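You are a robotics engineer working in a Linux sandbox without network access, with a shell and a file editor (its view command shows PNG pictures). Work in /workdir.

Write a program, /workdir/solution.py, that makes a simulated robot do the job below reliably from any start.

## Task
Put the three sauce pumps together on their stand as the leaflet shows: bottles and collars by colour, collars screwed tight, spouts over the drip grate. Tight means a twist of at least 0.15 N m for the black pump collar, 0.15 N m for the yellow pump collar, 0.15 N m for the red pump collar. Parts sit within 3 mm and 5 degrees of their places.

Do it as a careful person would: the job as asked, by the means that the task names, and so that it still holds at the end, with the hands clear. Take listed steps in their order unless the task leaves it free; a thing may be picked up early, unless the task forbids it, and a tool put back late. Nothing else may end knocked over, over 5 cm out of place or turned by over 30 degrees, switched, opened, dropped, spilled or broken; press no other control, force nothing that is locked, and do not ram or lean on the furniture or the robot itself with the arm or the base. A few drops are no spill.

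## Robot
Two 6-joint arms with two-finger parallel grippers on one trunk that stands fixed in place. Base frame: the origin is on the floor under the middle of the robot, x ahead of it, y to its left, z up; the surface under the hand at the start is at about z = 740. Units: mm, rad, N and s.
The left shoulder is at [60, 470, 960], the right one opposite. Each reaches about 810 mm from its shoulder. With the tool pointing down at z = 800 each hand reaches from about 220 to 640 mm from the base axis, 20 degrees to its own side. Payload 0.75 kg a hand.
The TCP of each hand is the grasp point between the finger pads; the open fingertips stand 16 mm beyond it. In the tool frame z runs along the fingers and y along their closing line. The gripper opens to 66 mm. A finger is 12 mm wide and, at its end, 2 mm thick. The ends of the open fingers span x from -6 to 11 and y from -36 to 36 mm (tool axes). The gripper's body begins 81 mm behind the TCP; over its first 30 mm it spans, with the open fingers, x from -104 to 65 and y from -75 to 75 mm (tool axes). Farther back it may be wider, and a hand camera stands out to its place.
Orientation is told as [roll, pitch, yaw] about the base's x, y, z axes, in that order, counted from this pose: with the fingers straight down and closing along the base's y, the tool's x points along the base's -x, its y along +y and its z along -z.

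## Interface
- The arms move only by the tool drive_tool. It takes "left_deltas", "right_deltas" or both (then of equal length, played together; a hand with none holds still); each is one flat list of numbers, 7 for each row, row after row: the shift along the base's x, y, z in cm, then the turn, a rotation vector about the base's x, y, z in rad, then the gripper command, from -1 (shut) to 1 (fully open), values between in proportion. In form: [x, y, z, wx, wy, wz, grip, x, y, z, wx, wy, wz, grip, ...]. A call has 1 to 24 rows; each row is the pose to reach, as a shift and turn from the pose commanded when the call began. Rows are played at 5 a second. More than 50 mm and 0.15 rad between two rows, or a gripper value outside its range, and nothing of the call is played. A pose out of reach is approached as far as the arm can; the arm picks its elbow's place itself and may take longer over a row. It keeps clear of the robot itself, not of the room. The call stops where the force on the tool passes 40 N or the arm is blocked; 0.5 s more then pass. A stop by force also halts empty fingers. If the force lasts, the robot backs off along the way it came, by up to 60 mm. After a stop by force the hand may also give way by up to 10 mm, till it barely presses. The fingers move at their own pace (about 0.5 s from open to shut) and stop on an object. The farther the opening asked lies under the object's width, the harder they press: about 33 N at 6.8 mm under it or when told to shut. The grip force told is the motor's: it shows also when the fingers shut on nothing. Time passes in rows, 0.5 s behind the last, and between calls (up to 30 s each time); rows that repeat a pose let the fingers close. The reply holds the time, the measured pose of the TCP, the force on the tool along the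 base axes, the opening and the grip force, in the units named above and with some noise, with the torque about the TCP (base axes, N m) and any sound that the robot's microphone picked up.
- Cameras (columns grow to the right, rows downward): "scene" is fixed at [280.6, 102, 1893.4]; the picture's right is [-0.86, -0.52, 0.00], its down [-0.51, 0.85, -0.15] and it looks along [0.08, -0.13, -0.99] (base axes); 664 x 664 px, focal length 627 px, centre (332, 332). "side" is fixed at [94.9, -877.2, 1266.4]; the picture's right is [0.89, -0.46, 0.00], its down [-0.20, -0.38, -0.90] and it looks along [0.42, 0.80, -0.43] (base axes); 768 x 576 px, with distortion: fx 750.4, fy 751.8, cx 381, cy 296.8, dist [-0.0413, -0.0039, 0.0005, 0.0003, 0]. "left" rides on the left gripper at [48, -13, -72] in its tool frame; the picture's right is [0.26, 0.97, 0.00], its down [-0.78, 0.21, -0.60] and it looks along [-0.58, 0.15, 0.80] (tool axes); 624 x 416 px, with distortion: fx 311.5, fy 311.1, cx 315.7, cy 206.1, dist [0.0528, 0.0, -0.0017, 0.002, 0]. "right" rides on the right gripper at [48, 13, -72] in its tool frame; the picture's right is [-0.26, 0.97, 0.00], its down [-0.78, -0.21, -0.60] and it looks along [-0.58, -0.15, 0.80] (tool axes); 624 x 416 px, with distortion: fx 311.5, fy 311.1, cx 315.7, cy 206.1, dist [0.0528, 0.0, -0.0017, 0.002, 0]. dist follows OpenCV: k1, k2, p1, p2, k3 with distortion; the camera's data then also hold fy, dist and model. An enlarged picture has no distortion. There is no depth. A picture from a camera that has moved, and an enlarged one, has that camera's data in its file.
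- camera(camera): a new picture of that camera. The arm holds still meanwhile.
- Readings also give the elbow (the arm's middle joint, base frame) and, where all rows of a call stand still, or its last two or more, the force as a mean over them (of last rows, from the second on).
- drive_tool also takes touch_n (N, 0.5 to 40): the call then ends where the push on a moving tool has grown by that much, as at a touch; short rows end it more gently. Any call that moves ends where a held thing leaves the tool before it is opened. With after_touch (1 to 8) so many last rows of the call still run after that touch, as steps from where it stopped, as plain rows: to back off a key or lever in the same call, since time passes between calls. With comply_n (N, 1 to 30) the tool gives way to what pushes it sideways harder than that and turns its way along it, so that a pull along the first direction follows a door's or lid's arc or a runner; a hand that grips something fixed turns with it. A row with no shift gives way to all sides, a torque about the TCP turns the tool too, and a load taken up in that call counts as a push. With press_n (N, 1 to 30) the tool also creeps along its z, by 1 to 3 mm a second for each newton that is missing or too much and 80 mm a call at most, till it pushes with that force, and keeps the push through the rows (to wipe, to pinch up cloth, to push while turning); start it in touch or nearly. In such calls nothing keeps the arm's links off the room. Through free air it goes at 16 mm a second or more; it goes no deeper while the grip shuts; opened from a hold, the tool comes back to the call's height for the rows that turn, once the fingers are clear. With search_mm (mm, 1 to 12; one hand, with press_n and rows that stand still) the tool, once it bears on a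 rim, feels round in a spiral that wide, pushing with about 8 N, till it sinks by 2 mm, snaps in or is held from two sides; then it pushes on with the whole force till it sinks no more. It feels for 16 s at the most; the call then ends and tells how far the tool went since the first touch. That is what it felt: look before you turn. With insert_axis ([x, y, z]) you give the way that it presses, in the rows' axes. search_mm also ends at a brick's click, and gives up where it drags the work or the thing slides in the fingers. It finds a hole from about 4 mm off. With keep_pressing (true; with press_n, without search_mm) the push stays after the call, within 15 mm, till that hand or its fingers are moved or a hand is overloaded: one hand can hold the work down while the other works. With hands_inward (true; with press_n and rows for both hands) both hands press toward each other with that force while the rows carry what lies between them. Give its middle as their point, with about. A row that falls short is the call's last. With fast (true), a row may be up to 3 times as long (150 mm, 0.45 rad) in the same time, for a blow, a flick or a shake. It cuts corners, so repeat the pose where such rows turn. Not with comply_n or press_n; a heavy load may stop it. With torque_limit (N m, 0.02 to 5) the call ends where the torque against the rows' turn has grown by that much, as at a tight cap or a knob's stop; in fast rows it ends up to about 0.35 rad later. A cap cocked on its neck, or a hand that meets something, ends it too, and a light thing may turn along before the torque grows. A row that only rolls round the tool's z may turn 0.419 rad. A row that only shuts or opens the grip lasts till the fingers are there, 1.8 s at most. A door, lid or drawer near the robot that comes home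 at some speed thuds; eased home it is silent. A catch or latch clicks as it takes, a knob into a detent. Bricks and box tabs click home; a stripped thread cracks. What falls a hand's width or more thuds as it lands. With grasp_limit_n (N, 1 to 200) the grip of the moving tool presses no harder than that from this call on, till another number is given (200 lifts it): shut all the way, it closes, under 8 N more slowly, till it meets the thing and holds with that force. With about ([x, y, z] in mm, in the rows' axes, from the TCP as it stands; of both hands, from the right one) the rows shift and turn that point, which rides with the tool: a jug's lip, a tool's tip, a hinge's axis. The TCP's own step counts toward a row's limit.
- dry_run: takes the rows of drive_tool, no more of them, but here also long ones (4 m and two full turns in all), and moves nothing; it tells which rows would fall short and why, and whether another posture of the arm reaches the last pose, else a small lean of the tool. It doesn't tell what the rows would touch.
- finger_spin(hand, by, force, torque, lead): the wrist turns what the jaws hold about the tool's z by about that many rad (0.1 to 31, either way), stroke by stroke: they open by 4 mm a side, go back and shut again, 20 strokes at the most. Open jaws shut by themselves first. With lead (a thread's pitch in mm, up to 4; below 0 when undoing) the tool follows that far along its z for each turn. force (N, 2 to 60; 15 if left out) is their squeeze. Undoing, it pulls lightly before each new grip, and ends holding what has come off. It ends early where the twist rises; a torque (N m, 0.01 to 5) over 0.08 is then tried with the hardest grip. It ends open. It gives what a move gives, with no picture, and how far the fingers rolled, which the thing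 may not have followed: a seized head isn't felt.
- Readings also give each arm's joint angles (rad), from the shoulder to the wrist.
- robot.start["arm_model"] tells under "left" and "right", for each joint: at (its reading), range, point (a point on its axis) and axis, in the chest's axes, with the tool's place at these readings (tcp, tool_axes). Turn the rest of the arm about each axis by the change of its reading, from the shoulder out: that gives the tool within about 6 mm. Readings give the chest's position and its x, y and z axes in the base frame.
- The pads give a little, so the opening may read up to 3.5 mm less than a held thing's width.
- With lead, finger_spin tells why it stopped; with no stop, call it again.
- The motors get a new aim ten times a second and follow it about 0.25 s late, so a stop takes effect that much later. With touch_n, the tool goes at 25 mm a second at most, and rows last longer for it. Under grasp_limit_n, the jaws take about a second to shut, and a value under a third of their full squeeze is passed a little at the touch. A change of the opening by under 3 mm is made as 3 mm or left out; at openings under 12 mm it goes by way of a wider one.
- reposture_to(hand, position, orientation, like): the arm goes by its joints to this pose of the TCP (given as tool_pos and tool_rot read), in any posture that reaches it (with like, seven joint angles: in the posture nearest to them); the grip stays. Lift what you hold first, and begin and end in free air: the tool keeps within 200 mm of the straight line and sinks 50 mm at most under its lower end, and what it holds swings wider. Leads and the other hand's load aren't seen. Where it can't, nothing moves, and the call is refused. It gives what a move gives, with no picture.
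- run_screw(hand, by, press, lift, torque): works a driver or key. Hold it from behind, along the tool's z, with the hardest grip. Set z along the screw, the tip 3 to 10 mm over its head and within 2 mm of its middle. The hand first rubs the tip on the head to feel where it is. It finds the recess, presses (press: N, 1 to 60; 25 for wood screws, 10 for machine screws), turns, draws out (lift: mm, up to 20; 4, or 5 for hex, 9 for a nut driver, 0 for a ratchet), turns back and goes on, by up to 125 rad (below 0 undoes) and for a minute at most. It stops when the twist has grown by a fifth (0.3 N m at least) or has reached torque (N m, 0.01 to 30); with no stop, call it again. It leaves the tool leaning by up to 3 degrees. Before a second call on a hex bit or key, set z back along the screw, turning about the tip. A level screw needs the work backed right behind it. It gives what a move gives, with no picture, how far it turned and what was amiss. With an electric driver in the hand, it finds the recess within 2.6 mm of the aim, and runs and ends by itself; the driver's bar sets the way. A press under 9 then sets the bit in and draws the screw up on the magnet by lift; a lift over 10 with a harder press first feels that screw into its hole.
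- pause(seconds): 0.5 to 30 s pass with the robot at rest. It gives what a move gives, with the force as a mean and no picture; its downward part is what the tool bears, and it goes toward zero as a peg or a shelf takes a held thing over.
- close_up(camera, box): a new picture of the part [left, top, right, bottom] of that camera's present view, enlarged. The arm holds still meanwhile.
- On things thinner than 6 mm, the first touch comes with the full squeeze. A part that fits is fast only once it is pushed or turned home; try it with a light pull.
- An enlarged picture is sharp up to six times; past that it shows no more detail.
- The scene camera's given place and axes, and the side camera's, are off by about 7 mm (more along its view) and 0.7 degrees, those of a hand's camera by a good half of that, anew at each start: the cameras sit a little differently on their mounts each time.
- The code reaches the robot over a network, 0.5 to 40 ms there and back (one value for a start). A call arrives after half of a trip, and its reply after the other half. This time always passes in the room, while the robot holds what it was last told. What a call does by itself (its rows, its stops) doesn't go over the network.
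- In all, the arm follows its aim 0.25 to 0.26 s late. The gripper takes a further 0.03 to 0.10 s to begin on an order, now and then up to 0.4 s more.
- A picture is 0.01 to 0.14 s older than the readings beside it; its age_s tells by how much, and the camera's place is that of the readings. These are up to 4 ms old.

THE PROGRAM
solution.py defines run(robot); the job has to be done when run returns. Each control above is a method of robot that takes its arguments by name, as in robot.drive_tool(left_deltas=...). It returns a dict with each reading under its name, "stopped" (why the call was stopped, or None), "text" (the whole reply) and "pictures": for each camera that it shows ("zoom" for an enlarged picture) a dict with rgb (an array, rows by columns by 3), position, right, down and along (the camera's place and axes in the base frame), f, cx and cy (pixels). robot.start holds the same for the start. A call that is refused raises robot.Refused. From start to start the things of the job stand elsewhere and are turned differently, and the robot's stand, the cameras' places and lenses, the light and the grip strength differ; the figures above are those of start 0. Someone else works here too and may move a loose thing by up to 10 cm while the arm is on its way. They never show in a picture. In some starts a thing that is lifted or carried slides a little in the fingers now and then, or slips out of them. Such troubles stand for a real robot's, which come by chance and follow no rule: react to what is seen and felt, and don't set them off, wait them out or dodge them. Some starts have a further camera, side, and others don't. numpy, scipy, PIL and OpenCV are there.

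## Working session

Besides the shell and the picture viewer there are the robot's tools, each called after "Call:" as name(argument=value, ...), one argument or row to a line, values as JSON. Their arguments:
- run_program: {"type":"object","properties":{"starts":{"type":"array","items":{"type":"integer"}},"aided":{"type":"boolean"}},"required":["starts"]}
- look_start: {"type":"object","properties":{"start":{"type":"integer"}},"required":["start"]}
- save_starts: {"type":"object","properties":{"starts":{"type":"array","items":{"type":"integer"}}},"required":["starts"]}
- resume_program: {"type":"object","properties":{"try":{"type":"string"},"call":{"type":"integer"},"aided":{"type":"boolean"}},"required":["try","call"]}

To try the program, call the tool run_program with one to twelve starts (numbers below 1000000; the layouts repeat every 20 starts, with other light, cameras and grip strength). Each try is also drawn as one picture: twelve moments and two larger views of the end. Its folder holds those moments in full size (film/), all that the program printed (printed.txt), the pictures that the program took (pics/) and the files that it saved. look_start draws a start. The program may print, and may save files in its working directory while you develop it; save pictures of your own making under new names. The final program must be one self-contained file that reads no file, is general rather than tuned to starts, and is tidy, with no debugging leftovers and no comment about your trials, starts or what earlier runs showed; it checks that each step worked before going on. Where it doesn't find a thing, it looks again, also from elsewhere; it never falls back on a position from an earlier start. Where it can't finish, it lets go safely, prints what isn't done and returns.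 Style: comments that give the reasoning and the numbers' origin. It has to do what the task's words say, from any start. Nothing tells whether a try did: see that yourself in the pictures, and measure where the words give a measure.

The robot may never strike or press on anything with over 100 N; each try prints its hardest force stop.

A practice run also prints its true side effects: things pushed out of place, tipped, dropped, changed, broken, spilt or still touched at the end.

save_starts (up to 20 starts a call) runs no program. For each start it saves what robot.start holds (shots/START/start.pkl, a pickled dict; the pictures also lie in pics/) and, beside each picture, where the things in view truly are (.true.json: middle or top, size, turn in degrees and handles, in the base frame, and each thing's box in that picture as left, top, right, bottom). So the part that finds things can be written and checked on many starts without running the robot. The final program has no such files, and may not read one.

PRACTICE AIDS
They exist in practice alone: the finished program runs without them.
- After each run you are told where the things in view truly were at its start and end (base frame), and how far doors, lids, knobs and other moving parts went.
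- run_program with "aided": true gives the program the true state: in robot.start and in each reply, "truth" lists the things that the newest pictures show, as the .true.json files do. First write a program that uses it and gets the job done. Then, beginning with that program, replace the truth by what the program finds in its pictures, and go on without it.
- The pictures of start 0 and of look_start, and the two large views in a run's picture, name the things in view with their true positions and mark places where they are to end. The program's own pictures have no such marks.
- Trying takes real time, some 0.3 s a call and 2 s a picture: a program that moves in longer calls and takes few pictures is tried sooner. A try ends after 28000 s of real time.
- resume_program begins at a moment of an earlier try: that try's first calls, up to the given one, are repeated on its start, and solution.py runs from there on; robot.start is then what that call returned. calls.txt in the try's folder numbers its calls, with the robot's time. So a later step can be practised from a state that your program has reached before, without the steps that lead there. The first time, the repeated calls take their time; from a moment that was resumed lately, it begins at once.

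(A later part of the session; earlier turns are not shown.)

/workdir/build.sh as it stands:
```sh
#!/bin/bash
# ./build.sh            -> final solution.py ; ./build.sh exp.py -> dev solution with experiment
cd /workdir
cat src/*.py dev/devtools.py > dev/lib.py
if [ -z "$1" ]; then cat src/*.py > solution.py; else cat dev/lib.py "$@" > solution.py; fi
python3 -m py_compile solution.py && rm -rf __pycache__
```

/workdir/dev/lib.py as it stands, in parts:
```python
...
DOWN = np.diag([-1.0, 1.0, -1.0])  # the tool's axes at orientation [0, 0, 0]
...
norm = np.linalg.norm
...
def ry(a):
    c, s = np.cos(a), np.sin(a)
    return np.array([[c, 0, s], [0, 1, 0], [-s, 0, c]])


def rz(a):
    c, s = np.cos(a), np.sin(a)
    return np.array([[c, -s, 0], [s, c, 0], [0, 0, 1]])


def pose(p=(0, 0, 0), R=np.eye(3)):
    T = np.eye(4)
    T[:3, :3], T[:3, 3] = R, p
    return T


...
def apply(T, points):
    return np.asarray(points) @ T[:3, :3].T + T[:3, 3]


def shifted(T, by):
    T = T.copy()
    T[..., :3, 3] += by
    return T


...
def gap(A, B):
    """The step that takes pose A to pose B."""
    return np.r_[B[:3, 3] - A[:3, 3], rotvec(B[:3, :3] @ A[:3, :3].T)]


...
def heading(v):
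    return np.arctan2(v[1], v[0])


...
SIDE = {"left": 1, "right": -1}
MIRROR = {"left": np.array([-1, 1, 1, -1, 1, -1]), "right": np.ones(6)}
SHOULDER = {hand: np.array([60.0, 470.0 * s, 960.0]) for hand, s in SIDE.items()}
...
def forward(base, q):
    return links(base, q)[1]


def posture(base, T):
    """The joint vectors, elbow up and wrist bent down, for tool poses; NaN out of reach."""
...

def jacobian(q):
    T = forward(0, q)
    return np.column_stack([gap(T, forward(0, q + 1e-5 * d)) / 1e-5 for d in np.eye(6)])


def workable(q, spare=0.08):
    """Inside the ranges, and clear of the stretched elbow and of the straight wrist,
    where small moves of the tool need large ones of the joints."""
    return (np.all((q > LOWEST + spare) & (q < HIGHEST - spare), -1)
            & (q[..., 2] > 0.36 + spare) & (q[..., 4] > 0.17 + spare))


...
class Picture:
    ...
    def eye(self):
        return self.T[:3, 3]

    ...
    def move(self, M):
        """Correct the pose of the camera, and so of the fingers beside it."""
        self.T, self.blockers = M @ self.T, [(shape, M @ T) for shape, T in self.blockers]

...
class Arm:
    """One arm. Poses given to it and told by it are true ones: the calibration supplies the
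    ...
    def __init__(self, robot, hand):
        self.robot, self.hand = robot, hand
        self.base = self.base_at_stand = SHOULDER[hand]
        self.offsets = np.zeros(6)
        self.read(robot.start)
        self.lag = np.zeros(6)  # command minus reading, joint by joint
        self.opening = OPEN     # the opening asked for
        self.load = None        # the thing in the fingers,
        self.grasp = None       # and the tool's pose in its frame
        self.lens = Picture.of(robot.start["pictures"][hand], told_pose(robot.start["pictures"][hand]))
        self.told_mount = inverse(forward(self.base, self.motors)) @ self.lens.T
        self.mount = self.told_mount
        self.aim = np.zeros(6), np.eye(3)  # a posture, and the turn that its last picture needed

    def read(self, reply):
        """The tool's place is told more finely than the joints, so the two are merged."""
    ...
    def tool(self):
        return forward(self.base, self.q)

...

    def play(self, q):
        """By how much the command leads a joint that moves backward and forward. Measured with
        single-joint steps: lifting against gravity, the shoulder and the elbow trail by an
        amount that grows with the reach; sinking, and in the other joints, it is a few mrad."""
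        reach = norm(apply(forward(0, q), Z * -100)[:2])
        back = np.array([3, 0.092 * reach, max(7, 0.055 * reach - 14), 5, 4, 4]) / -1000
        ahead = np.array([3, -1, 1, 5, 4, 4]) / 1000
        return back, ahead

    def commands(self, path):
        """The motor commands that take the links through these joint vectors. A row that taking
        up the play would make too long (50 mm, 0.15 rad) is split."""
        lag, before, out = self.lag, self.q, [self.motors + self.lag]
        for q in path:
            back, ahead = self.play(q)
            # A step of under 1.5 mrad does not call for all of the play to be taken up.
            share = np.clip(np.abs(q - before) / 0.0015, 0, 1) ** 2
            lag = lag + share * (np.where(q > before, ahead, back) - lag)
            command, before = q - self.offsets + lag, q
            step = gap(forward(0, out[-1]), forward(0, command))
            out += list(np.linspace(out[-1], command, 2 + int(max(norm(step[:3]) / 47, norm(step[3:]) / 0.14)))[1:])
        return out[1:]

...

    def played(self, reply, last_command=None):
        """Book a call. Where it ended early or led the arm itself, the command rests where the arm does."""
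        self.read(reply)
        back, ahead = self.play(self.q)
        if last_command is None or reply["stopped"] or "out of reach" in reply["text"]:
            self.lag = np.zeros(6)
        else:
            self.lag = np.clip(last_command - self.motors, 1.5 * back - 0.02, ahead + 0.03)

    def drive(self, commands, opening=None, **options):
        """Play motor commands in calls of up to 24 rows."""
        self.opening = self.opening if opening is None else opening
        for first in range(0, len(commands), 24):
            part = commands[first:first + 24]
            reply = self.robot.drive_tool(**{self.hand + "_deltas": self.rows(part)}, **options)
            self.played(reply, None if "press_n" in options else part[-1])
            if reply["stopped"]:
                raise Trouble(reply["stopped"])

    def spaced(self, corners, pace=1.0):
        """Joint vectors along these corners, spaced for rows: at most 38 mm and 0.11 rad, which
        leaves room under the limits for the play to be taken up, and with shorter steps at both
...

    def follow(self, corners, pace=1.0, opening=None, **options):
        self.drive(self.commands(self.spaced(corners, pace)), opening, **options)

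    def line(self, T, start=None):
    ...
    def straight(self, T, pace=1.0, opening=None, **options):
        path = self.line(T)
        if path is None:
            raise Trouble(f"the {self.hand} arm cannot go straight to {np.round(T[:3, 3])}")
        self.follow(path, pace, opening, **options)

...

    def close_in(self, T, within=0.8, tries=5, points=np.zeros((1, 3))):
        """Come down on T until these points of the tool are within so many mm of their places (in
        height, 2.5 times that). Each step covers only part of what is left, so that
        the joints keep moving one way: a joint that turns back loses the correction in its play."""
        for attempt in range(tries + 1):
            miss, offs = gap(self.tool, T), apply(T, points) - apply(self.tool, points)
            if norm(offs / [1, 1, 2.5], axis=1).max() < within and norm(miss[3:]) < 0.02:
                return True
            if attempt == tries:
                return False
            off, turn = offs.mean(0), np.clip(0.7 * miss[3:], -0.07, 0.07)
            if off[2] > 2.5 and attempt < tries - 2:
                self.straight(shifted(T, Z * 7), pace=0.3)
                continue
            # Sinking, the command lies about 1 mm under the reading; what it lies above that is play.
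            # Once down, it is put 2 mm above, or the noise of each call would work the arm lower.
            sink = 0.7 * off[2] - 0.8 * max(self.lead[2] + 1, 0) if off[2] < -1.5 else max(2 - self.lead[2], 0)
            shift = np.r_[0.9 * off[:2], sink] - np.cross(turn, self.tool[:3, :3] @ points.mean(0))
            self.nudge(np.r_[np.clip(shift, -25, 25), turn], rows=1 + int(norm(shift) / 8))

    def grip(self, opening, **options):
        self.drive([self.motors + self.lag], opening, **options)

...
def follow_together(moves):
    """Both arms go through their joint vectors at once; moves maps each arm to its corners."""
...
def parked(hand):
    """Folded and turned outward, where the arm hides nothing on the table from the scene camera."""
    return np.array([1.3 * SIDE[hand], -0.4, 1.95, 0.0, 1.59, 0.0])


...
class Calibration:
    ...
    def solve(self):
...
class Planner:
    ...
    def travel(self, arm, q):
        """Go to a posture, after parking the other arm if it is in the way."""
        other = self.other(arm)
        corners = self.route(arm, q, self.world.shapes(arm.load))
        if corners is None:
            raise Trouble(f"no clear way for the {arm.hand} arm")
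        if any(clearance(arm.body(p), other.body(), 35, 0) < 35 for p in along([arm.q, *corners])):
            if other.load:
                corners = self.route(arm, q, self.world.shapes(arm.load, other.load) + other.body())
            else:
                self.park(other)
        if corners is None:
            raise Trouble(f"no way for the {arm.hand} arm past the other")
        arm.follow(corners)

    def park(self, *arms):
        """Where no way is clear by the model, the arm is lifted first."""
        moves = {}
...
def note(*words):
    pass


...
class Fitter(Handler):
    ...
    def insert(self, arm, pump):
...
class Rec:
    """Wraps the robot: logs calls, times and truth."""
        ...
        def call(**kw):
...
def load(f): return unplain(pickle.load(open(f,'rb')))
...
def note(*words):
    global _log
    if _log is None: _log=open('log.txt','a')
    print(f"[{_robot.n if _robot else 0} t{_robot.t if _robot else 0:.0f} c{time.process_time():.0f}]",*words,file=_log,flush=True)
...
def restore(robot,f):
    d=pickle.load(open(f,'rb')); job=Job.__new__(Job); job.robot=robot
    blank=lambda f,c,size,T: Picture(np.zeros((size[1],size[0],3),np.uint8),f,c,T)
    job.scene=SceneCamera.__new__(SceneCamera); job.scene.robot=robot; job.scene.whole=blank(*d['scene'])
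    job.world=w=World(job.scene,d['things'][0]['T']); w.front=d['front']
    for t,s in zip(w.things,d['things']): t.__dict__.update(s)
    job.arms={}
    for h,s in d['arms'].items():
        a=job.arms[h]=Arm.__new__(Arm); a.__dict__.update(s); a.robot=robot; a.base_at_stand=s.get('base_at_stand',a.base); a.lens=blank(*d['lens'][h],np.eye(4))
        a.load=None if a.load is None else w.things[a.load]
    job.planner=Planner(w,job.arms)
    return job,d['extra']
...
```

```bash
cd /workdir; cat > dev/an33.py <<'E'
from v1 import *
np.set_printoptions(precision=1,suppress=True,linewidth=200)
allres={'step':[],'two':[]}
for n in (5,0,3):
  rec=load(f'runs/027_start{n}/rec.pkl')
  for (h,p),G in itertools.groupby(rec,lambda r:(r['h'],tuple(r['p']))):
    G=list(G); R=G[1:]
    c,q0,q=[np.array([r[k] for r in R]) for k in ('c','q0','q')]
    def pred(x): return np.clip(q0,c-x[6:]/1000,c-x[:6]/1000)
    x=least_squares(lambda x:(pred(x)-q).ravel()*1000,np.r_[-3,-40,-8,-5,-5,-5,3,-5,2,5,5,5.]).x
    res=(q-pred(x)); J=jacobian(q.mean(0)); cart=res@J.T*[1,1,1,1000,1000,1000]
    for r,v in zip(R,cart): allres[r['tag']].append(v)
    reach=norm(apply(forward(0, q.mean(0)), Z * -100)[:2])
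    print(n,h[0],int(reach),'back',x[:6].round(0).astype(int),'ahead',x[6:].round(0).astype(int),'sd',cart.std(0),'re',(1000*(G[0]['q']-G[0]['q0'])).round(0).astype(int))
for k,v in allres.items(): print(k,np.std(v,0).round(2).tolist())
E
python3 dev/an33.py; grep reposture runs/027_start5/trace.txt | head -3 | cut -c1-400; grep -B1 reposture runs/027_start5/calls.txt | head -4
```

```text
5 l 532 back [ -4 -49 -13  -3  -4  -4] ahead [ 3 -6  2  3  2  3] sd [0.6 0.6 1.2 2.8 2.8 2.4] re [-2 24  0  5  1 -2]
5 l 531 back [ -3 -46 -14   1  -4  -2] ahead [ 3 -4  0  1  0  1] sd [0.9 0.6 0.7 2.4 2.4 2.4] re [-1  5  3  1 -5  0]
5 l 292 back [ -3 -28 -12  -3  -4  -3] ahead [3 0 0 3 2 2] sd [0.5 0.4 0.6 1.8 2.9 2.7] re [ 2  5  2 -1 -1 -2]
5 l 422 back [ -2 -40 -11  -4  -5  -2] ahead [ 4 -3  3  2  1  4] sd [0.6 0.7 0.6 2.1 2.2 2.7] re [ 0  1  1  0 -1  0]
5 l 596 back [ -3 -56  -9  -3  -6  -2] ahead [ 3 -6  1  3 -2  4] sd [0.6 0.6 1.1 2.9 3.1 1.9] re [ 0  1  4 -1 -4  0]
5 r 532 back [ -2 -51 -10  -3  -6  -2] ahead [ 3 -6  2  3 -1  3] sd [0.6 0.5 1.2 2.9 2.8 2.4] re [  4  13   7 -11 -15   0]
5 r 529 back [ -3 -46 -16  -1  -2  -1] ahead [ 2 -3 -2  1 -1  1] sd [0.6 0.7 1.3 3.2 2.2 2. ] re [ 0  0  6  0 -4 -1]
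5 r 293 back [ -4 -28 -13  -1  -3  -3] ahead [2 1 2 4 2 0] sd [0.6 0.5 0.4 2.5 2.4 1.9] re [ 0  1  1  0 -1  0]
5 r 420 back [ -4 -38 -15  -1  -3  -2] ahead [ 3  0 -2  2  2  1] sd [0.5 0.5 0.7 1.9 2.5 2.4] re [ 0  6  0 -2 -2  6]
5 r 593 back [ -4 -55 -13  -1  -4  -1] ahead [ 3 -4 -1  4 -1  1] sd [0.6 0.7 1.7 2.2 3.6 2. ] re [ 0  2  0  2 -1 -2]
0 l 531 back [ -3 -50 -10  -3  -3  -3] ahead [ 3 -4 -3  3  2  3] sd [0.5 0.7 0.9 3.3 2.7 1.8] re [ 0 29 -6  0  7  1]
0 l 532 back [ -3 -47 -12   0  -9  -1] ahead [ 2 -4  1  1  0  1] sd [0.6 0.5 0.7 2.7 2.2 1.6] re [0 1 2 0 0 0]
0 l 293 back [ -4 -29 -11  -4  -5  -4] ahead [2 1 1 3 4 2] sd [0.5 0.5 0.6 2.1 2.6 2.8] re [ 1  3  0  0 -2  1]
0 l 424 back [ -3 -39 -12  -3  -5  -2] ahead [ 3 -3 -1  4  3  3] sd [0.6 0.3 0.7 1.6 3.7 2.1] re [ 0  0  6  0 -3  0]
0 l 594 back [ -3 -53 -14   0  -3  -4] ahead [ 2 -6 -3  4  1  1] sd [0.5 0.5 0.8 1.8 2.1 2.7] re [ 0  2  3 -1 -4  1]
0 r 533 back [ -3 -48 -13  -2  -5  -1] ahead [ 2 -6  2  4  1  2] sd [0.5 0.7 1.2 3.9 2.5 2.5] re [  6   6  14 -17 -14  -1]
0 r 529 back [ -2 -44 -15  -1  -4  -2] ahead [ 3 -5 -1  2  0  7] sd [0.4 0.5 0.7 3.3 2.2 2.5] re [ 1  1  0 -2 -1  2]
0 r 293 back [ -2 -26 -13  -1  -4  -2] ahead [3 0 1 4 3 3] sd [0.5 0.4 0.5 1.9 3.3 2.5] re [ 1  0  2  0 -2  1]
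0 r 422 back [ -3 -37 -13  -2  -6  -3] ahead [ 3 -4  2  5  2  2] sd [0.6 0.5 0.6 1.7 2.8 2.4] re [ 0  2  1  0 -2  0]
0 r 594 back [ -3 -49 -16  -1  -2  -1] ahead [ 3 -7 -1  2  1  1] sd [0.6 0.5 1.  2.4 3.3 2.2] re [ 0  1  1  0 -1  0]
3 l 529 back [ -3 -49 -11  -4  -1  -3] ahead [ 4 -4 -2  2  3  4] sd [0.6 0.8 0.9 2.5 2.8 2.1] re [ -1  29 -16   0  12  -1]
3 l 530 back [ -4 -45 -13  -3  -4  -2] ahead [ 3 -4  0  0 -2  3] sd [0.6 0.7 0.9 3.  1.7 2.7] re [ 0  3  2  0 -2  0]
3 l 293 back [ -4 -31  -9  -3  -3  -2] ahead [ 3 -1  2  2  2  3] sd [0.4 0.4 0.7 1.4 2.8 2.5] re [4 5 1 0 0 0]
3 l 420 back [ -3 -37 -11  -3  -4  -3] ahead [ 2 -2 -2  4  3  2] sd [0.7 0.5 0.7 2.  3.  2.1] re [ 0 10  1  0 -2  0]
3 l 595 back [ -3 -52  -9  -4  -6  -3] ahead [ 4 -4 -4  2  0  4] sd [0.9 0.7 1.7 2.2 3.8 2. ] re [ 0 -1 12 -1 -6  1]
3 r 535 back [ -2 -53 -11  -3  -3  -3] ahead [ 3 -8  3  1  0  3] sd [0.7 0.7 1.6 3.3 3.7 2. ] re [  7   2  30 -17 -23   0]
3 r 529 back [ -2 -48 -15  -2  -3  -1] ahead [ 4 -3 -1 -1  0  7] sd [0.8 0.8 1.  3.8 1.7 1.9] re [ 0  0  3  4 -3 -1]
3 r 291 back [ -4 -31 -12  -1  -4  -4] ahead [2 0 2 2 4 2] sd [0.5 0.6 0.7 1.6 1.9 2.4] re [ 0  7  2 -1 -2  1]
3 r 424 back [ -4 -41 -14  -3  -3  -5] ahead [ 2 -3  1  2  1  4] sd [0.7 0.8 0.7 1.1 2.9 2.8] re [ 0  0  1  0 -2  0]
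3 r 595 back [ -4 -55 -14  -2  -6  -4] ahead [ 3 -6  1  2  1  4] sd [0.9 0.9 2.7 2.9 5.4 2.4] re [ 3  0  5  1 -3 -1]
step [0.61, 0.59, 1.02, 2.49, 2.88, 2.35]
two [0.63, 0.61, 1.11, 2.57, 2.93, 2.3]
#5 t14.1 reposture_to {'hand': 'left', 'position': [399.9189130544609, 59.149659742882555, 930.2378550606027]} l:[400.0, 61.2, 924.9] F[-9.4, 12.0, -2.3] w65.9  []
#27 t38.5 reposture_to {'hand': 'left', 'position': [398.53443280776827, -21.461865768075725, 940.7042383421359]} l:[398.6, -19.6, 936.2] F[-1.4, 3.2, 3.9] w65.9  []
#49 t62.9 reposture_to {'hand': 'left', 'position': [330.4716123411622, 349.83822892552354, 930.0306983783754]} l:[329.1, 351.1, 929.2] F[-2.4, 1.2, 2.4] w65.9  []
4 13.3 s drive_tool
5 14.1 s reposture_to
--
26 37.8 s drive_tool
```

```bash
cd /workdir
cat > dev/e10.py <<'E'
def _run(robot):
    robot=Rec(robot); A={h:Arm(robot,h) for h in SIDE}
    follow_together({a:[parked(h)] for h,a in A.items()})
    h='right'; a=A[h]
    p=np.array([400,-60,960.]); r=heading(p-SHOULDER[h]); T=pose(p,rz(r)@ry(-0.3)@DOWN)
    def sync():
        told=forward(SHOULDER[h],a.motors+a.lag); cmd=a.motors+a.lag
        a.played(robot.reposture_to(hand=h,position=told[:3,3].tolist(),orientation=Rotation.from_matrix(told[:3,:3]@DOWN).as_euler('xyz').tolist(),like=np.insert(a.motors*MIRROR[h],2,0).tolist()),cmd)
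    def raw(rows,**o):
        b=a.tool; r=robot.drive_tool(**{h+'_deltas':[float(v) for s in rows for v in (*np.array(s[:3])/10,*s[3:],0.)]},**o); a.read(r)
        return gap(b,a.tool)*[1,1,1,1000,1000,1000]
    def ready():
        a.follow([posture(a.base,shifted(T,Z*30))]); sync(); a.straight(T,pace=.3); raw([[0]*6]*2)
    for dz in (0,0.02,0.1,0.3,1,2):
        ready(); out=np.array([raw([[0,0,-dz,0,0,0]]) for k in range(16)]); a.lag=np.zeros(6)
        note('dz',dz,'mean',out.mean(0),'sd',out.std(0)); note('   x',out[:,0].cumsum().round(1)); note('   z',out[:,2].cumsum().round(1))
    for k in range(3):
        ready(); note('touch',*[raw([[0,0,-4,0,0,0]],touch_n=20) for k in range(3)]); a.lag=np.zeros(6)
    for n,rows in ((1,1),(1,2),(2,1),(5,1),(2,3)):
        ready(); note('press',n,rows,*[raw([[0]*6]*rows,press_n=n,insert_axis=[0,0,-1]) for k in range(2)],'then',raw([[0]*6])); a.lag=np.zeros(6)
def run(robot):
    try: _run(robot)
    except Exception as e: print(repr(e))
E
./build.sh dev/e10.py
```

```text
(no output)
```

Call:
run_program(
  starts=[5],
  aided=true,
)

```text
start 5: the program ran to its end; ended at 164 s after 179 calls; force stops 0; side effects: none; picture: runs/028_start5/film.png
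truly, at the start (base frame, mm): sauce stand middle [497.0, -22.0, 757.0], turned -91.0 degrees; black sauce bottle middle [651.0, 333.0, 795.0], turned -136.0 degrees; pump barrel middle [605.0, -419.0, 758.0], turned 22.0 degrees; pump spring middle [336.0, -131.0, 751.0], turned 105.0 degrees; pump head middle [494.0, -397.0, 775.0], turned -168.0 degrees; yellow sauce bottle middle [609.0, 223.0, 799.0], turned 4.0 degrees; pump barrel middle [644.0, -335.0, 749.0], turned -2.0 degrees; pump spring middle [502.0, -185.0, 759.0], turned 91.0 degrees; pump head middle [397.0, -405.0, 757.0], turned -82.0 degrees; red sauce bottle middle [558.0, 398.0, 799.0], turned -89.0 degrees; pump barrel middle [641.0, -255.0, 753.0], turned 103.0 degrees; pump spring middle [444.0, -262.0, 759.0], turned -35.0 degrees; pump head middle [362.0, -183.0, 753.0], turned -116.0 degrees; drip gutter middle [404.0, 311.0, 756.0], turned -89.0 degrees; drip grate middle [337.0, 311.0, 758.0], turned -89.0 degrees; black pump collar middle [478.0, 248.0, 760.0], turned -176.0 degrees
truly, at the end (base frame, mm): sauce stand middle [497.0, -22.0, 757.0], turned -91.0 degrees; black sauce bottle middle [651.0, 333.0, 795.0], turned -136.0 degrees; pump barrel middle [605.0, -419.0, 758.0], turned 22.0 degrees; pump spring middle [336.0, -131.0, 751.0], turned 105.0 degrees; pump head middle [494.0, -397.0, 775.0], turned -168.0 degrees; yellow sauce bottle middle [609.0, 223.0, 799.0], turned 4.0 degrees; pump barrel middle [644.0, -335.0, 749.0], turned -2.0 degrees; pump spring middle [502.0, -185.0, 759.0], turned 91.0 degrees; pump head middle [397.0, -405.0, 757.0], turned -82.0 degrees; red sauce bottle middle [558.0, 398.0, 799.0], turned -89.0 degrees; pump barrel middle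 [641.0, -255.0, 753.0], turned 103.0 degrees; pump spring middle [444.0, -262.0, 759.0], turned -35.0 degrees; pump head middle [362.0, -183.0, 753.0], turned -116.0 degrees; drip gutter middle [404.0, 311.0, 756.0], turned -89.0 degrees; drip grate middle [337.0, 311.0, 758.0], turned -89.0 degrees; black pump collar middle [478.0, 248.0, 760.0], turned -176.0 degrees
```

```bash
cd /workdir; cat runs/028_start5/log.txt; grep press_n runs/028_start5/trace.txt | head -4 | cut -c1-400
```

```text
[0 t0 c1] dz 0 mean [-0.03 -0.   -0.15 -0.25  0.34  0.03] sd [0.07 0.06 0.09 0.55 0.45 0.08]
[0 t0 c1]    x [-0.1 -0.1 -0.2 -0.1 -0.1 -0.2 -0.2 -0.1 -0.2 -0.2 -0.2 -0.2 -0.4 -0.4 -0.4 -0.4]
[0 t0 c1]    z [-0.2 -0.3 -0.5 -0.6 -0.8 -0.9 -1.  -1.3 -1.4 -1.5 -1.6 -1.7 -2.1 -2.2 -2.3 -2.4]
[0 t0 c1] dz 0.02 mean [ 0.02  0.01 -0.04 -0.16  0.14 -0.11] sd [0.04 0.03 0.08 0.37 0.32 0.29]
[0 t0 c1]    x [-0.   0.1  0.1  0.2  0.2  0.2  0.3  0.3  0.3  0.3  0.4  0.4  0.4  0.4  0.4  0.4]
[0 t0 c1]    z [-0.  -0.1 -0.1 -0.2 -0.2 -0.3 -0.3 -0.4 -0.4 -0.5 -0.3 -0.3 -0.4 -0.5 -0.5 -0.6]
[0 t0 c1] dz 0.1 mean [-0.11  0.03 -0.22 -0.13  0.34  0.05] sd [0.17 0.14 0.15 0.74 0.73 0.64]
[0 t0 c1]    x [-0.5 -0.6 -0.7 -0.8 -0.8 -0.9 -1.  -1.3 -1.1 -1.2 -1.1 -1.2 -1.6 -1.7 -1.7 -1.7]
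[0 t0 c1]    z [-0.3 -0.7 -0.9 -1.2 -1.3 -1.6 -1.8 -1.8 -1.9 -2.2 -2.8 -3.  -3.2 -3.1 -3.3 -3.5]
[0 t0 c1] dz 0.3 mean [-0.06 -0.04 -0.35 -0.22  0.22  0.11] sd [0.17 0.17 0.52 0.63 0.65 0.77]
[0 t0 c1]    x [-0.1 -0.1 -0.2 -0.3 -0.3 -0.8 -0.8 -0.9 -0.9 -1.2 -1.3 -1.3 -1.1 -1.1 -1.2 -0.9]
[0 t0 c1]    z [-0.3 -0.4 -0.7 -0.9 -1.2 -3.5 -3.7 -3.8 -4.  -4.1 -4.4 -4.6 -4.6 -4.8 -5.1 -5.6]
[0 t0 c1] dz 1 mean [ 0.02 -0.01 -0.93  0.09 -0.08 -0.01] sd [0.24 0.21 0.52 0.86 0.71 0.06]
[0 t0 c1]    x [ 0.3  0.1  0.3  0.2  0.4  0.4 -0.1 -0.1 -0.4 -0.3 -0.4 -0.1 -0.1 -0.1  0.4  0.3]
[0 t0 c1]    z [ -1.   -2.1  -2.9  -3.7  -4.7  -5.   -7.3  -7.8  -9.5 -10.6 -12.  -12.4 -13.2 -13.6 -14.6 -14.9]
[0 t0 c1] dz 2 mean [-0.01 -0.01 -1.86 -0.   -0.09 -0.03] sd [0.3  0.38 0.77 0.68 0.92 0.28]
[0 t0 c1]    x [-0.2 -0.   0.4 -0.2 -0.5 -0.4  0.1 -0.4 -0.4 -0.3 -0.4 -0.1 -0.1 -0.1 -0.4 -0.2]
[0 t0 c1]    z [ -1.3  -1.7  -3.9  -7.2  -8.5 -10.4 -12.  -14.7 -16.1 -18.6 -20.9 -22.7 -25.1 -26.3 -29.1 -29.8]
[0 t0 c1] touch [-0.09 -0.28 -2.09  2.59 -2.18 -0.04] [ 0.19  0.19 -4.4  -1.39  1.13 -0.01] [-0.21  0.09 -4.01  0.35 -0.24  0.04]
[0 t0 c1] touch [ 0.21  0.91 -1.6   1.4  -1.04  0.1 ] [-0.31 -0.21 -3.41  0.27 -0.19  0.03] [-0.21  0.09 -4.2  -1.18  1.04  0.06]
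[0 t0 c1] touch [ 0.39  0.19 -2.7   1.55 -0.2  -0.75] [ 0.31  0.11 -3.99  1.23 -0.96  0.14] [ 0.5   0.6  -3.3   0.14 -0.11 -0.  ]
[0 t0 c1] press 1 1 [-0.1  -0.   -0.3  -0.04  0.06  0.02] [-0.    0.1  -0.2   0.26  0.04  0.05] then [-0.29 -0.09 -0.29  0.27  0.85  0.21]
[0 t0 c1] press 1 2 [ 0.4   0.3  -0.1   1.67 -1.42 -0.03] [ 0.4  -0.1  -0.3   0.36 -1.43 -0.26] then [-0.09 -0.1  -0.2  -0.04  0.27 -1.75]
[0 t0 c1] press 2 1 [ 0.29  0.4  -0.1   1.58 -1.54  1.76] [-0.1  -0.3  -1.3  -0.12  0.06 -0.03] then [-0.1   0.   -0.3   0.03  0.    0.02]
[0 t0 c1] press 5 1 [ 0.1  -0.1  -1.1  -1.42  1.13 -0.03] [ 0.4   0.4  -1.5   1.45 -1.22 -0.02] then [-0.19 -0.1  -0.5  -0.03  0.28  0.06]
[0 t0 c1] press 2 3 [ 0.2   0.39 -3.1  -0.64  0.56  0.02] [ 0.01 -0.1  -4.6  -0.13  0.2   0.16] then [-0.1  -0.1  -0.3  -0.03  0.02  0.  ]
#149 t134.8 drive_tool {'right_deltas': 1, 'press_n': 1, 'insert_axis': [0, 0, -1]} r:[398.8, -59.8, 954.1] F[2.4, 2.5, 4.5] w33.0  []
#150 t135.5 drive_tool {'right_deltas': 1, 'press_n': 1, 'insert_axis': [0, 0, -1]} r:[398.8, -59.7, 953.9] F[1.9, 1.3, 4.8] w33.0  []
#156 t141.8 drive_tool {'right_deltas': 2, 'press_n': 1, 'insert_axis': [0, 0, -1]} r:[399.4, -59.5, 954.8] F[0.4, 0.0, 3.8] w33.0  []
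#157 t142.7 drive_tool {'right_deltas': 2, 'press_n': 1, 'insert_axis': [0, 0, -1]} r:[399.8, -59.6, 954.5] F[1.6, 1.6, 4.8] w33.0  []
```

```bash
cd /workdir
python3 - <<'E'
p='src/a_geometry.py'; s=open(p).read()
s=s.replace('''def jacobian(q):
    T = forward(0, q)
    return np.column_stack([gap(T, forward(0, q + 1e-5 * d)) / 1e-5 for d in np.eye(6)])
''','''def jacobian(q, point=(0, 0, 0)):
    """How a point of the tool shifts, and how the tool turns, with each joint."""
    T = forward(0, q) @ pose(point)
    return np.column_stack([gap(T, forward(0, q + 1e-5 * d) @ pose(point)) / 1e-5 for d in np.eye(6)])
''')
open(p,'w').write(s)
p='src/d_arm.py'; s=open(p).read()
s=s.replace('''        self.lag = np.zeros(6)  # command minus reading, joint by joint
''','''        self.lag = np.zeros(6)  # command minus reading, joint by joint,
        self.sure = False       # and whether that is known rather than taken to be nothing
        self.slack = np.zeros((2, 6))  # what fine steps have shown the play here to differ by
''')
a=s.index('    def play(self'); b=s.index('    def commands(')
s=s[:a]+'''    def play(self, q):
        """By how much the command leads a joint that has moved backward and forward, as measured
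        with small steps in many postures. The shoulder's share grows with the reach that it bears."""
        reach = norm(apply(forward(0, q), Z * -100)[:2])
        return np.array([[-3, -5 - 0.081 * reach, -12.5, -2, -4, -2.5], [3, 5.5 - 0.0195 * reach, 0, 2.5, 1, 3]]) / 1000

'''+s[b:]
a=s.index('    def played(self'); b=s.index('    def drive(')
s=s[:a]+'''    def played(self, reply, last_command=None):
        """Book a call. Where it ended early or led the arm itself, the command rests about where the arm does."""
        self.read(reply)
        if last_command is None or reply["stopped"] or "out of reach" in reply["text"] or np.abs(last_command - self.motors).max() > 0.15:
            self.lag, self.sure = np.zeros(6), False
        else:
            self.lag = last_command - self.motors

    def make_sure(self):
        """Rows count from the command, which no reading tells; a move to a given pose fixes it. In free air only."""
        if not self.sure:
            command = self.motors + self.lag
            told = forward(SHOULDER[self.hand], command)
            with contextlib.suppress(self.robot.Refused):
                reply = self.robot.reposture_to(hand=self.hand, position=told[:3, 3].tolist(),
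                                                orientation=Rotation.from_matrix(told[:3, :3] @ DOWN).as_euler("xyz").tolist(),
                                                like=np.insert(self.motors * MIRROR[self.hand], 2, 0).tolist())
                self.sure = True
                self.played(reply, command)

'''+s[b:]
a=s.index('    def close_in(self'); b=s.index('    def grip(')
s=s[:a]+'''    def inch(self, miss, point, lever):
        """One small step that shifts a point of the tool by miss[:3] and turns it by miss[3:]; a turn
        counts as much as the shift that it makes at lever (mm), a shift in height half. It returns how
        each joint was asked to move. A command is carried out to about an eighth of its size (0.6 mm
        at worst), and a joint that turns back needs a large one to take up its play, which is known to
        1 mrad only. So of all sets of joints, that one moves which is likely to leave the least."""
        back, ahead = self.play(self.q) + self.slack
        J, weight, options = jacobian(self.q, point), np.r_[1, 1, 0.5, [lever] * 3], []
        for used in itertools.product((0, 1), repeat=6):
            A = J * weight[:, None] * used
            step = np.linalg.solve(A.T @ A + 50 * np.eye(6), A.T @ (miss * weight))
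            lag = np.where(used, np.where(step > 0, ahead, back), np.clip(self.lag, back, ahead))
            noise = min(norm(J[:3] @ (step + lag - self.lag)) / 8, 0.6)
            doubt = norm(A * np.minimum(np.abs(lag - self.lag) / 3, 0.001))
            options.append((norm(A @ step - miss * weight) ** 2 + 2 * noise**2 + doubt**2, step, lag))
        _, step, lag = min(options, key=lambda option: option[0])
        command = self.motors + self.lag
        change = self.motors + step + lag - command
        rows = 1 + int(max(norm(J[:3] @ change) / 15, norm(J[3:] @ change) / 0.06))
        self.drive(list(np.linspace(command, command + change, rows + 1)[1:]))
        return step

    def close_in(self, T, within=0.6, tries=5, points=np.zeros((1, 3))):
        """Come down on T until these points of the tool are within so many mm of their places (in
        height, twice that), learning the play on the way."""
        centre = points.mean(0)
        lever = max(norm(points - centre, axis=1).max(), 35)
        for attempt in range(tries + 1):
            miss = gap(self.tool @ pose(centre), T @ pose(centre))
            near = max(norm(miss[:2]), abs(miss[2]) / 2, norm(miss[3:]) * lever / 1.5) < within
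            if near or attempt == tries:
                return near
            miss[2] *= 0.85 if miss[2] < 0 else 1  # rather too high than too low
            step = self.inch(miss * min(25 / norm(miss[:3]), 1), centre, lever)
            asked = np.array([step < -0.0005, step > 0.0005])
            self.slack = np.clip(self.slack + 0.4 * asked * (self.lag - self.play(self.q) - self.slack), -0.006, 0.006)

'''+s[b:]
s=s.replace('''    def follow(self, corners, pace=1.0, opening=None, **options):
''','''    def follow(self, corners, pace=1.0, opening=None, **options):
        self.slack *= np.abs(corners[-1] - self.q).max() < 0.2
''')
open(p,'w').write(s)
p='src/a_geometry.py'; s=open(p).read(); s='import contextlib\n'+s; open(p,'w').write(s)
p='src/g_planning.py'; s=open(p).read()
s=s.replace('''        arm.follow(corners)

    def park''','''        arm.follow(corners)
        arm.make_sure()

    def park''')
open(p,'w').write(s)
p='dev/devtools.py'; s=open(p).read()
s=s.replace("a.base_at_stand=s.get('base_at_stand',a.base);","a.sure=s.get('sure',False); a.slack=s.get('slack',np.zeros((2,6)));")
open(p,'w').write(s)
E
cat > dev/e11.py <<'E'
def _run(robot):
    robot=Rec(robot); A={h:Arm(robot,h) for h in SIDE}; rng=np.random.default_rng(0)
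    follow_together({a:[parked(h)] for h,a in A.items()})
    h='right'; a=A[h]; a.make_sure(); ends=[]
    for p,tilt,az,yaw,pt in (((400,-60,930),0.0,0,0.8,(0,0,25)),((400,20,940),0.6,0,0,(-10,0,20)),((420,50,950),1.3,0.8,0,(-75,0,10)),((330,-350,930),0,0,0,(0,0,0)),((680,-300,930),0.5,0,0.5,(0,0,0))):
        p=np.array(p,float); r=heading(p-SHOULDER[h]); T=pose(p,rz(r+az)@ry(-tilt)@rz(yaw)@DOWN); pt=np.array([pt],float)
        assert workable(posture(a.base,T)) and workable(posture(a.base,shifted(T,Z*40)))
        a.follow([posture(a.base,shifted(T,Z*40))])
        for rep in range(4):
            a.straight(shifted(T,Z*30+np.r_[rng.normal(size=2)*4,0]),pace=.4); a.straight(shifted(T,Z*9+np.r_[rng.normal(size=2)*1.5,0]),pace=.4)
            m=lambda T:-gap(a.tool@pose(pt[0]),T@pose(pt[0])); out=[m(T)[:3]]
            for k in range(6):
                a.close_in(T,0.01,1,pt); out.append(m(T)[:3])
                if norm(out[-1][:2])<0.35 and abs(out[-1][2])<1: break
            low=[]
            for k in range(4):
                miss=-m(T); miss[2]=-2; a.inch(miss,pt[0],35); low.append(m(T)[:3])
            f=lambda L:' '.join('(%.1f %.1f %.1f)'%tuple(v) for v in L)
            note(tilt,f(out),'rot%.0f'%(1000*norm(m(T)[3:])),'|',f(low))
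def run(robot):
    try: _run(robot)
    except Exception as e: print(repr(e))
E
./build.sh dev/e11.py; python3 - <<'E'
import sys; sys.path.insert(0,'/workdir/dev')
from lib import *
h='right'
for p,tilt,az,yaw,pt in (((400,-60,930),0.0,0,0.8,(0,0,25)),((400,20,940),0.6,0,0,(-10,0,20)),((420,50,950),1.3,0.8,0,(-75,0,10)),((330,-350,930),0,0,0,(0,0,0)),((680,-300,930),0.5,0,0.5,(0,0,0))):
    p=np.array(p,float); r=heading(p-SHOULDER[h]); T=pose(p,rz(r+az)@ry(-tilt)@rz(yaw)@DOWN); print(posture(SHOULDER[h],T),posture(SHOULDER[h],shifted(T,Z*40)))
E
```

```text
[ 0.88  0.67  0.99 -0.    1.48 -0.8 ] [ 0.88  0.67  0.86 -0.    1.61 -0.8 ]
[ 0.96  0.5   1.37 -0.    0.67  0.  ] [ 0.96  0.47  1.29 -0.    0.78  0.  ]
[ 0.69  0.75  1.28  1.53  1.01 -1.95] [ 0.69  0.69  1.25  1.48  1.01 -1.85]
[ 0.42 -0.11  2.14  0.    1.1   0.  ] [ 0.42 -0.16  2.06  0.    1.25  0.  ]
[ 0.27  0.75  0.92 -0.    0.96 -0.5 ] [ 0.27  0.74  0.81 -0.    1.09 -0.5 ]
```

Call:
run_program(
  starts=[5],
  aided=true,
)

```text
start 5: the program ran to its end; ended at 217 s after 231 calls; force stops 0; side effects: none; picture: runs/029_start5/film.png
truly, at the start (base frame, mm): sauce stand middle [497.0, -22.0, 757.0], turned -91.0 degrees; black sauce bottle middle [651.0, 333.0, 795.0], turned -136.0 degrees; pump barrel middle [605.0, -419.0, 758.0], turned 22.0 degrees; pump spring middle [336.0, -131.0, 751.0], turned 105.0 degrees; pump head middle [494.0, -397.0, 775.0], turned -168.0 degrees; yellow sauce bottle middle [609.0, 223.0, 799.0], turned 4.0 degrees; pump barrel middle [644.0, -335.0, 749.0], turned -2.0 degrees; pump spring middle [502.0, -185.0, 759.0], turned 91.0 degrees; pump head middle [397.0, -405.0, 757.0], turned -82.0 degrees; red sauce bottle middle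 [558.0, 398.0, 799.0], turned -89.0 degrees; pump barrel middle [641.0, -255.0, 753.0], turned 103.0 degrees; pump spring middle [444.0, -262.0, 759.0], turned -35.0 degrees; pump head middle [362.0, -183.0, 753.0], turned -116.0 degrees; drip gutter middle [404.0, 311.0, 756.0], turned -89.0 degrees; drip grate middle [337.0, 311.0, 758.0], turned -89.0 degrees; black pump collar middle [478.0, 248.0, 760.0], turned -176.0 degrees
truly, at the end (base frame, mm): sauce stand middle [497.0, -22.0, 757.0], turned -91.0 degrees; black sauce bottle middle [651.0, 333.0, 795.0], turned -136.0 degrees; pump barrel middle [605.0, -419.0, 758.0], turned 22.0 degrees; pump spring middle [336.0, -131.0, 751.0], turned 105.0 degrees; pump head middle [494.0, -397.0, 775.0], turned -168.0 degrees; yellow sauce bottle middle [609.0, 223.0, 799.0], turned 4.0 degrees; pump barrel middle [644.0, -335.0, 749.0], turned -2.0 degrees; pump spring middle [502.0, -185.0, 759.0], turned 91.0 degrees; pump head middle [397.0, -405.0, 757.0], turned -82.0 degrees; red sauce bottle middle [558.0, 398.0, 799.0], turned -89.0 degrees; pump barrel middle [641.0, -255.0, 753.0], turned 103.0 degrees; pump spring middle [444.0, -262.0, 759.0], turned -35.0 degrees; pump head middle [362.0, -183.0, 753.0], turned -116.0 degrees; drip gutter middle [404.0, 311.0, 756.0], turned -89.0 degrees; drip grate middle [337.0, 311.0, 758.0], turned -89.0 degrees; black pump collar middle [478.0, 248.0, 760.0], turned -176.0 degrees
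```

```bash
cd /workdir; cut -d']' -f2- runs/029_start5/log.txt
```

```text
 0.0 (1.1 1.7 9.3) (-0.5 -0.7 -0.3) (-0.4 -0.6 -1.1) (0.5 0.3 -0.6) (0.4 0.1 -0.3) (0.5 0.2 -0.2) (0.6 0.1 -0.1) rot6 | (-0.4 0.3 -1.2) (-0.4 0.3 -1.6) (0.4 0.7 -1.8) (0.6 0.7 -2.0)
 0.0 (1.9 1.8 8.8) (0.5 -0.3 1.7) (-0.1 0.1 0.7) rot8 | (0.3 0.5 -0.6) (0.6 0.8 -1.1) (0.5 0.6 -2.1) (0.5 0.5 -2.4)
 0.0 (-0.9 0.6 8.9) (0.9 1.1 2.6) (0.8 0.7 0.9) (0.2 0.5 -0.7) (-0.8 -1.4 -1.5) (-0.8 -1.4 -3.2) (-0.7 0.7 -2.4) rot5 | (-0.2 0.8 -3.6) (-0.0 0.9 -4.3) (-0.1 0.8 -4.6) (-0.3 0.8 -4.8)
 0.0 (-2.4 -1.1 8.8) (-0.6 -0.1 0.0) (-0.4 -0.1 -0.3) (-0.4 -0.1 -0.4) (1.0 0.7 -0.7) (-0.7 -0.6 -2.1) (0.7 -0.5 -0.7) rot20 | (0.0 -0.1 -2.6) (0.3 0.3 -3.7) (1.0 1.1 -4.1) (-0.3 -0.3 -7.0)
 0.6 (0.6 1.4 8.5) (0.1 -0.5 1.4) (0.7 -0.7 0.3) (-0.9 0.5 0.1) (1.4 -0.6 -0.9) (-0.0 0.4 -1.2) (-0.5 0.6 -1.4) rot10 | (1.1 -0.8 -1.7) (0.4 -1.0 -3.8) (0.1 -1.4 -5.9) (-0.7 -0.6 -7.7)
 0.6 (-0.4 0.5 9.1) (0.1 -0.6 0.8) (0.3 -0.8 -2.4) (-0.2 -0.6 0.2) (0.1 0.0 0.5) rot16 | (-0.4 -0.6 -1.6) (-0.0 -0.1 -3.2) (0.1 0.0 -3.4) (0.0 -0.1 -3.3)
 0.6 (-1.4 -1.3 9.5) (-0.9 0.3 2.3) (0.9 -0.6 -0.6) (-0.6 0.1 -0.6) (-0.7 0.2 -0.8) (0.5 0.6 -1.0) (0.4 -0.4 -2.0) rot17 | (-0.1 -0.5 -3.8) (0.1 -0.7 -6.1) (-0.6 -0.2 -8.0) (0.3 0.2 -8.8)
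 0.6 (-1.7 0.7 9.5) (-0.4 -0.0 2.2) (0.9 -0.1 0.7) (-0.6 0.1 -0.8) (0.4 0.4 -0.9) (0.9 -0.0 -1.1) (1.0 0.1 -1.4) rot6 | (-1.0 0.6 -2.7) (-0.2 0.1 -5.2) (-0.7 -0.2 -7.5) (-0.5 -0.2 -10.7)
 1.3 (1.6 0.5 7.1) (-0.0 0.5 -3.5) (0.3 0.1 -1.4) (0.7 0.2 -1.7) (0.5 0.3 -0.2) (0.4 0.1 -0.4) (0.4 0.2 -0.5) rot19 | (-1.2 -0.8 -3.8) (-0.1 -0.3 -7.2) (0.7 -0.2 -9.0) (-1.8 -0.5 -10.8)
 1.3 (0.3 2.8 7.2) (-0.1 0.4 0.1) (-0.2 0.3 0.4) (-0.1 0.2 0.6) rot22 | (-0.4 0.1 0.6) (0.7 0.5 -0.3) (0.3 0.1 -2.5) (-0.6 -0.8 -5.1)
 1.3 (2.4 1.8 9.7) (0.0 -0.1 2.6) (-0.2 -0.6 1.7) (-0.1 -0.7 0.9) (-1.3 -0.1 -1.6) (-0.9 0.1 -1.4) (0.4 0.5 -0.1) rot22 | (-0.1 0.3 -1.3) (-0.0 0.4 -5.1) (0.0 0.2 -7.0) (-0.7 -0.4 -7.7)
 1.3 (1.7 2.7 5.5) (-0.5 0.1 -1.8) (-0.1 0.1 -1.1) (-0.2 0.1 -1.2) (0.5 0.2 -0.9) (-0.9 -0.2 0.2) (0.9 0.0 -0.4) rot14 | (0.0 0.6 -3.1) (-0.2 0.9 -5.2) (0.2 0.5 -7.3) (-0.9 -0.4 -9.9)
 0 (0.8 -0.9 9.5) (0.3 -0.1 2.5) (0.1 -0.3 1.0) (-0.0 -0.4 0.8) (0.2 -0.2 -0.4) rot8 | (-0.1 -0.0 -1.5) (0.1 -0.1 -3.1) (-0.1 -0.1 -4.1) (0.2 -0.1 -6.4)
 0 (-1.8 -0.2 9.6) (-0.6 -0.6 1.9) (0.1 -0.4 -0.7) (0.0 -0.0 -0.8) rot6 | (0.8 0.2 -2.4) (0.3 0.2 -4.6) (-0.2 0.1 -7.2) (0.8 0.6 -10.6)
 0 (-1.8 0.2 10.1) (0.4 -0.7 2.3) (-0.3 0.4 -0.3) (0.2 0.6 -0.6) (0.1 0.4 -0.9) (0.0 0.3 -1.0) (-0.0 0.3 -1.1) rot3 | (-0.5 0.1 -3.6) (1.0 -0.8 -5.1) (0.7 0.7 -5.9) (0.8 0.5 -7.1)
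 0 (2.6 -0.5 8.8) (-0.1 0.4 0.8) (-0.5 0.5 0.4) (-0.0 -1.0 -0.8) (-0.4 1.0 -1.2) (0.2 0.1 -1.3) (0.1 0.0 -1.5) rot11 | (0.8 0.2 -2.4) (0.1 -0.0 -4.6) (0.0 -0.0 -6.6) (-0.9 -0.6 -9.5)
 0.5 (1.6 1.5 8.8) (0.9 -0.1 1.0) (-0.1 0.1 -1.0) rot14 | (0.2 0.1 -3.1) (-0.6 0.1 -6.1) (-1.5 0.0 -10.1) (0.3 -0.7 -10.6)
 0.5 (-1.9 1.8 7.7) (0.4 0.1 3.3) (1.0 0.4 2.1) (0.9 0.2 0.8) (0.8 0.1 0.6) (0.7 0.1 0.3) (0.4 0.3 -1.2) rot13 | (0.0 0.4 -2.7) (0.0 0.3 -3.0) (0.1 0.1 -4.2) (0.0 0.1 -4.5)
 0.5 (2.8 -3.1 11.8) (-0.0 -1.4 3.8) (-0.7 -0.7 -1.0) (0.4 1.0 0.0) (-1.5 -0.5 -3.0) (-2.1 -0.9 -3.1) (-0.5 0.1 -0.2) rot22 | (2.1 -0.6 -1.3) (1.1 -0.8 -2.9) (-0.1 -0.5 -6.4) (-0.2 -0.5 -10.3)
 0.5 (-0.4 3.8 8.9) (-0.5 0.6 1.0) (0.1 -0.8 -0.7) (-0.0 -0.7 -3.3) (-0.7 0.1 1.3) (-0.9 -0.0 1.5) (-0.9 -0.2 2.2) rot7 | (1.0 -1.3 0.7) (-1.4 -0.3 -3.6) (0.2 0.2 -6.8) (-0.9 -0.1 -9.9)
```

```bash
cd /workdir; cat > dev/e12.py <<'E'
def _run(robot):
    robot=Rec(robot); A={h:Arm(robot,h) for h in SIDE}
    follow_together({a:[parked(h)] for h,a in A.items()})
    h='right'; a=A[h]; a.make_sure()
    p=np.array([400,-60,960.]); r=heading(p-SHOULDER[h]); T=pose(p,rz(r)@ry(-0.3)@DOWN)
    a.follow([posture(a.base,T)])
    def raw(rows,**o):
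        b=a.motors; r=robot.drive_tool(**{h+'_deltas':[float(v) for s in rows for v in (*np.array(s[:3])/10,*s[3:],0.)]},**o); a.read(r)
        return np.r_[r['right_wrist_force'],np.multiply(r['right_torque'],10),1000*(a.motors-b)]
    def centre():
        for k in range(3): a.drive([a.motors+a.play(a.q).mean(0)])
    for name,s,n in (('zero',[0]*6,1),('z.01',[0,0,.01,0,0,0],1),('z.1',[0,0,.1,0,0,0],1),('z.3',[0,0,.3,0,0,0],1),('z1',[0,0,1,0,0,0],1),('z2',[0,0,2,0,0,0],1),('z4',[0,0,4,0,0,0],1),('z2x4',[0,0,2,0,0,0],4),
                     ('r.1',[0,0,0,0,0,.0001],1),('r1',[0,0,0,0,0,.001],1),('r4',[0,0,0,0,0,.004],1)):
        centre(); c=a.motors+a.lag; s=np.array(s,float)
        out=np.array([raw([s*(-1)**k*(i+1)/n for i in range(n)]) for k in range(20)]); a.lag=c-a.motors
        note(name,'sd',np.sqrt((out[::2].var(0)+out[1::2].var(0))/2),'diff',(out[::2].mean(0)-out[1::2].mean(0))[:6]); note('     Fx',out[:,0].round(0).astype(int))
def run(robot):
    try: _run(robot)
    except Exception as e: print(repr(e))
E
./build.sh dev/e12.py
```

```text
(no output)
```

Call:
run_program(
  starts=[5],
  aided=true,
)

```text
start 5: the program ran to its end; ended at 212 s after 258 calls; force stops 0; side effects: none; picture: runs/030_start5/film.png
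truly, at the start (base frame, mm): sauce stand middle [497.0, -22.0, 757.0], turned -91.0 degrees; black sauce bottle middle [651.0, 333.0, 795.0], turned -136.0 degrees; pump barrel middle [605.0, -419.0, 758.0], turned 22.0 degrees; pump spring middle [336.0, -131.0, 751.0], turned 105.0 degrees; pump head middle [494.0, -397.0, 775.0], turned -168.0 degrees; yellow sauce bottle middle [609.0, 223.0, 799.0], turned 4.0 degrees; pump barrel middle [644.0, -335.0, 749.0], turned -2.0 degrees; pump spring middle [502.0, -185.0, 759.0], turned 91.0 degrees; pump head middle [397.0, -405.0, 757.0], turned -82.0 degrees; red sauce bottle middle [558.0, 398.0, 799.0], turned -89.0 degrees; pump barrel middle [641.0, -255.0, 753.0], turned 103.0 degrees; pump spring middle [444.0, -262.0, 759.0], turned -35.0 degrees; pump head middle [362.0, -183.0, 753.0], turned -116.0 degrees; drip gutter middle [404.0, 311.0, 756.0], turned -89.0 degrees; drip grate middle [337.0, 311.0, 758.0], turned -89.0 degrees; black pump collar middle [478.0, 248.0, 760.0], turned -176.0 degrees
truly, at the end (base frame, mm): sauce stand middle [497.0, -22.0, 757.0], turned -91.0 degrees; black sauce bottle middle [651.0, 333.0, 795.0], turned -136.0 degrees; pump barrel middle [605.0, -419.0, 758.0], turned 22.0 degrees; pump spring middle [336.0, -131.0, 751.0], turned 105.0 degrees; pump head middle [494.0, -397.0, 775.0], turned -168.0 degrees; yellow sauce bottle middle [609.0, 223.0, 799.0], turned 4.0 degrees; pump barrel middle [644.0, -335.0, 749.0], turned -2.0 degrees; pump spring middle [502.0, -185.0, 759.0], turned 91.0 degrees; pump head middle [397.0, -405.0, 757.0], turned -82.0 degrees; red sauce bottle middle [558.0, 398.0, 799.0], turned -89.0 degrees; pump barrel middle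 [641.0, -255.0, 753.0], turned 103.0 degrees; pump spring middle [444.0, -262.0, 759.0], turned -35.0 degrees; pump head middle [362.0, -183.0, 753.0], turned -116.0 degrees; drip gutter middle [404.0, 311.0, 756.0], turned -89.0 degrees; drip grate middle [337.0, 311.0, 758.0], turned -89.0 degrees; black pump collar middle [478.0, 248.0, 760.0], turned -176.0 degrees
```

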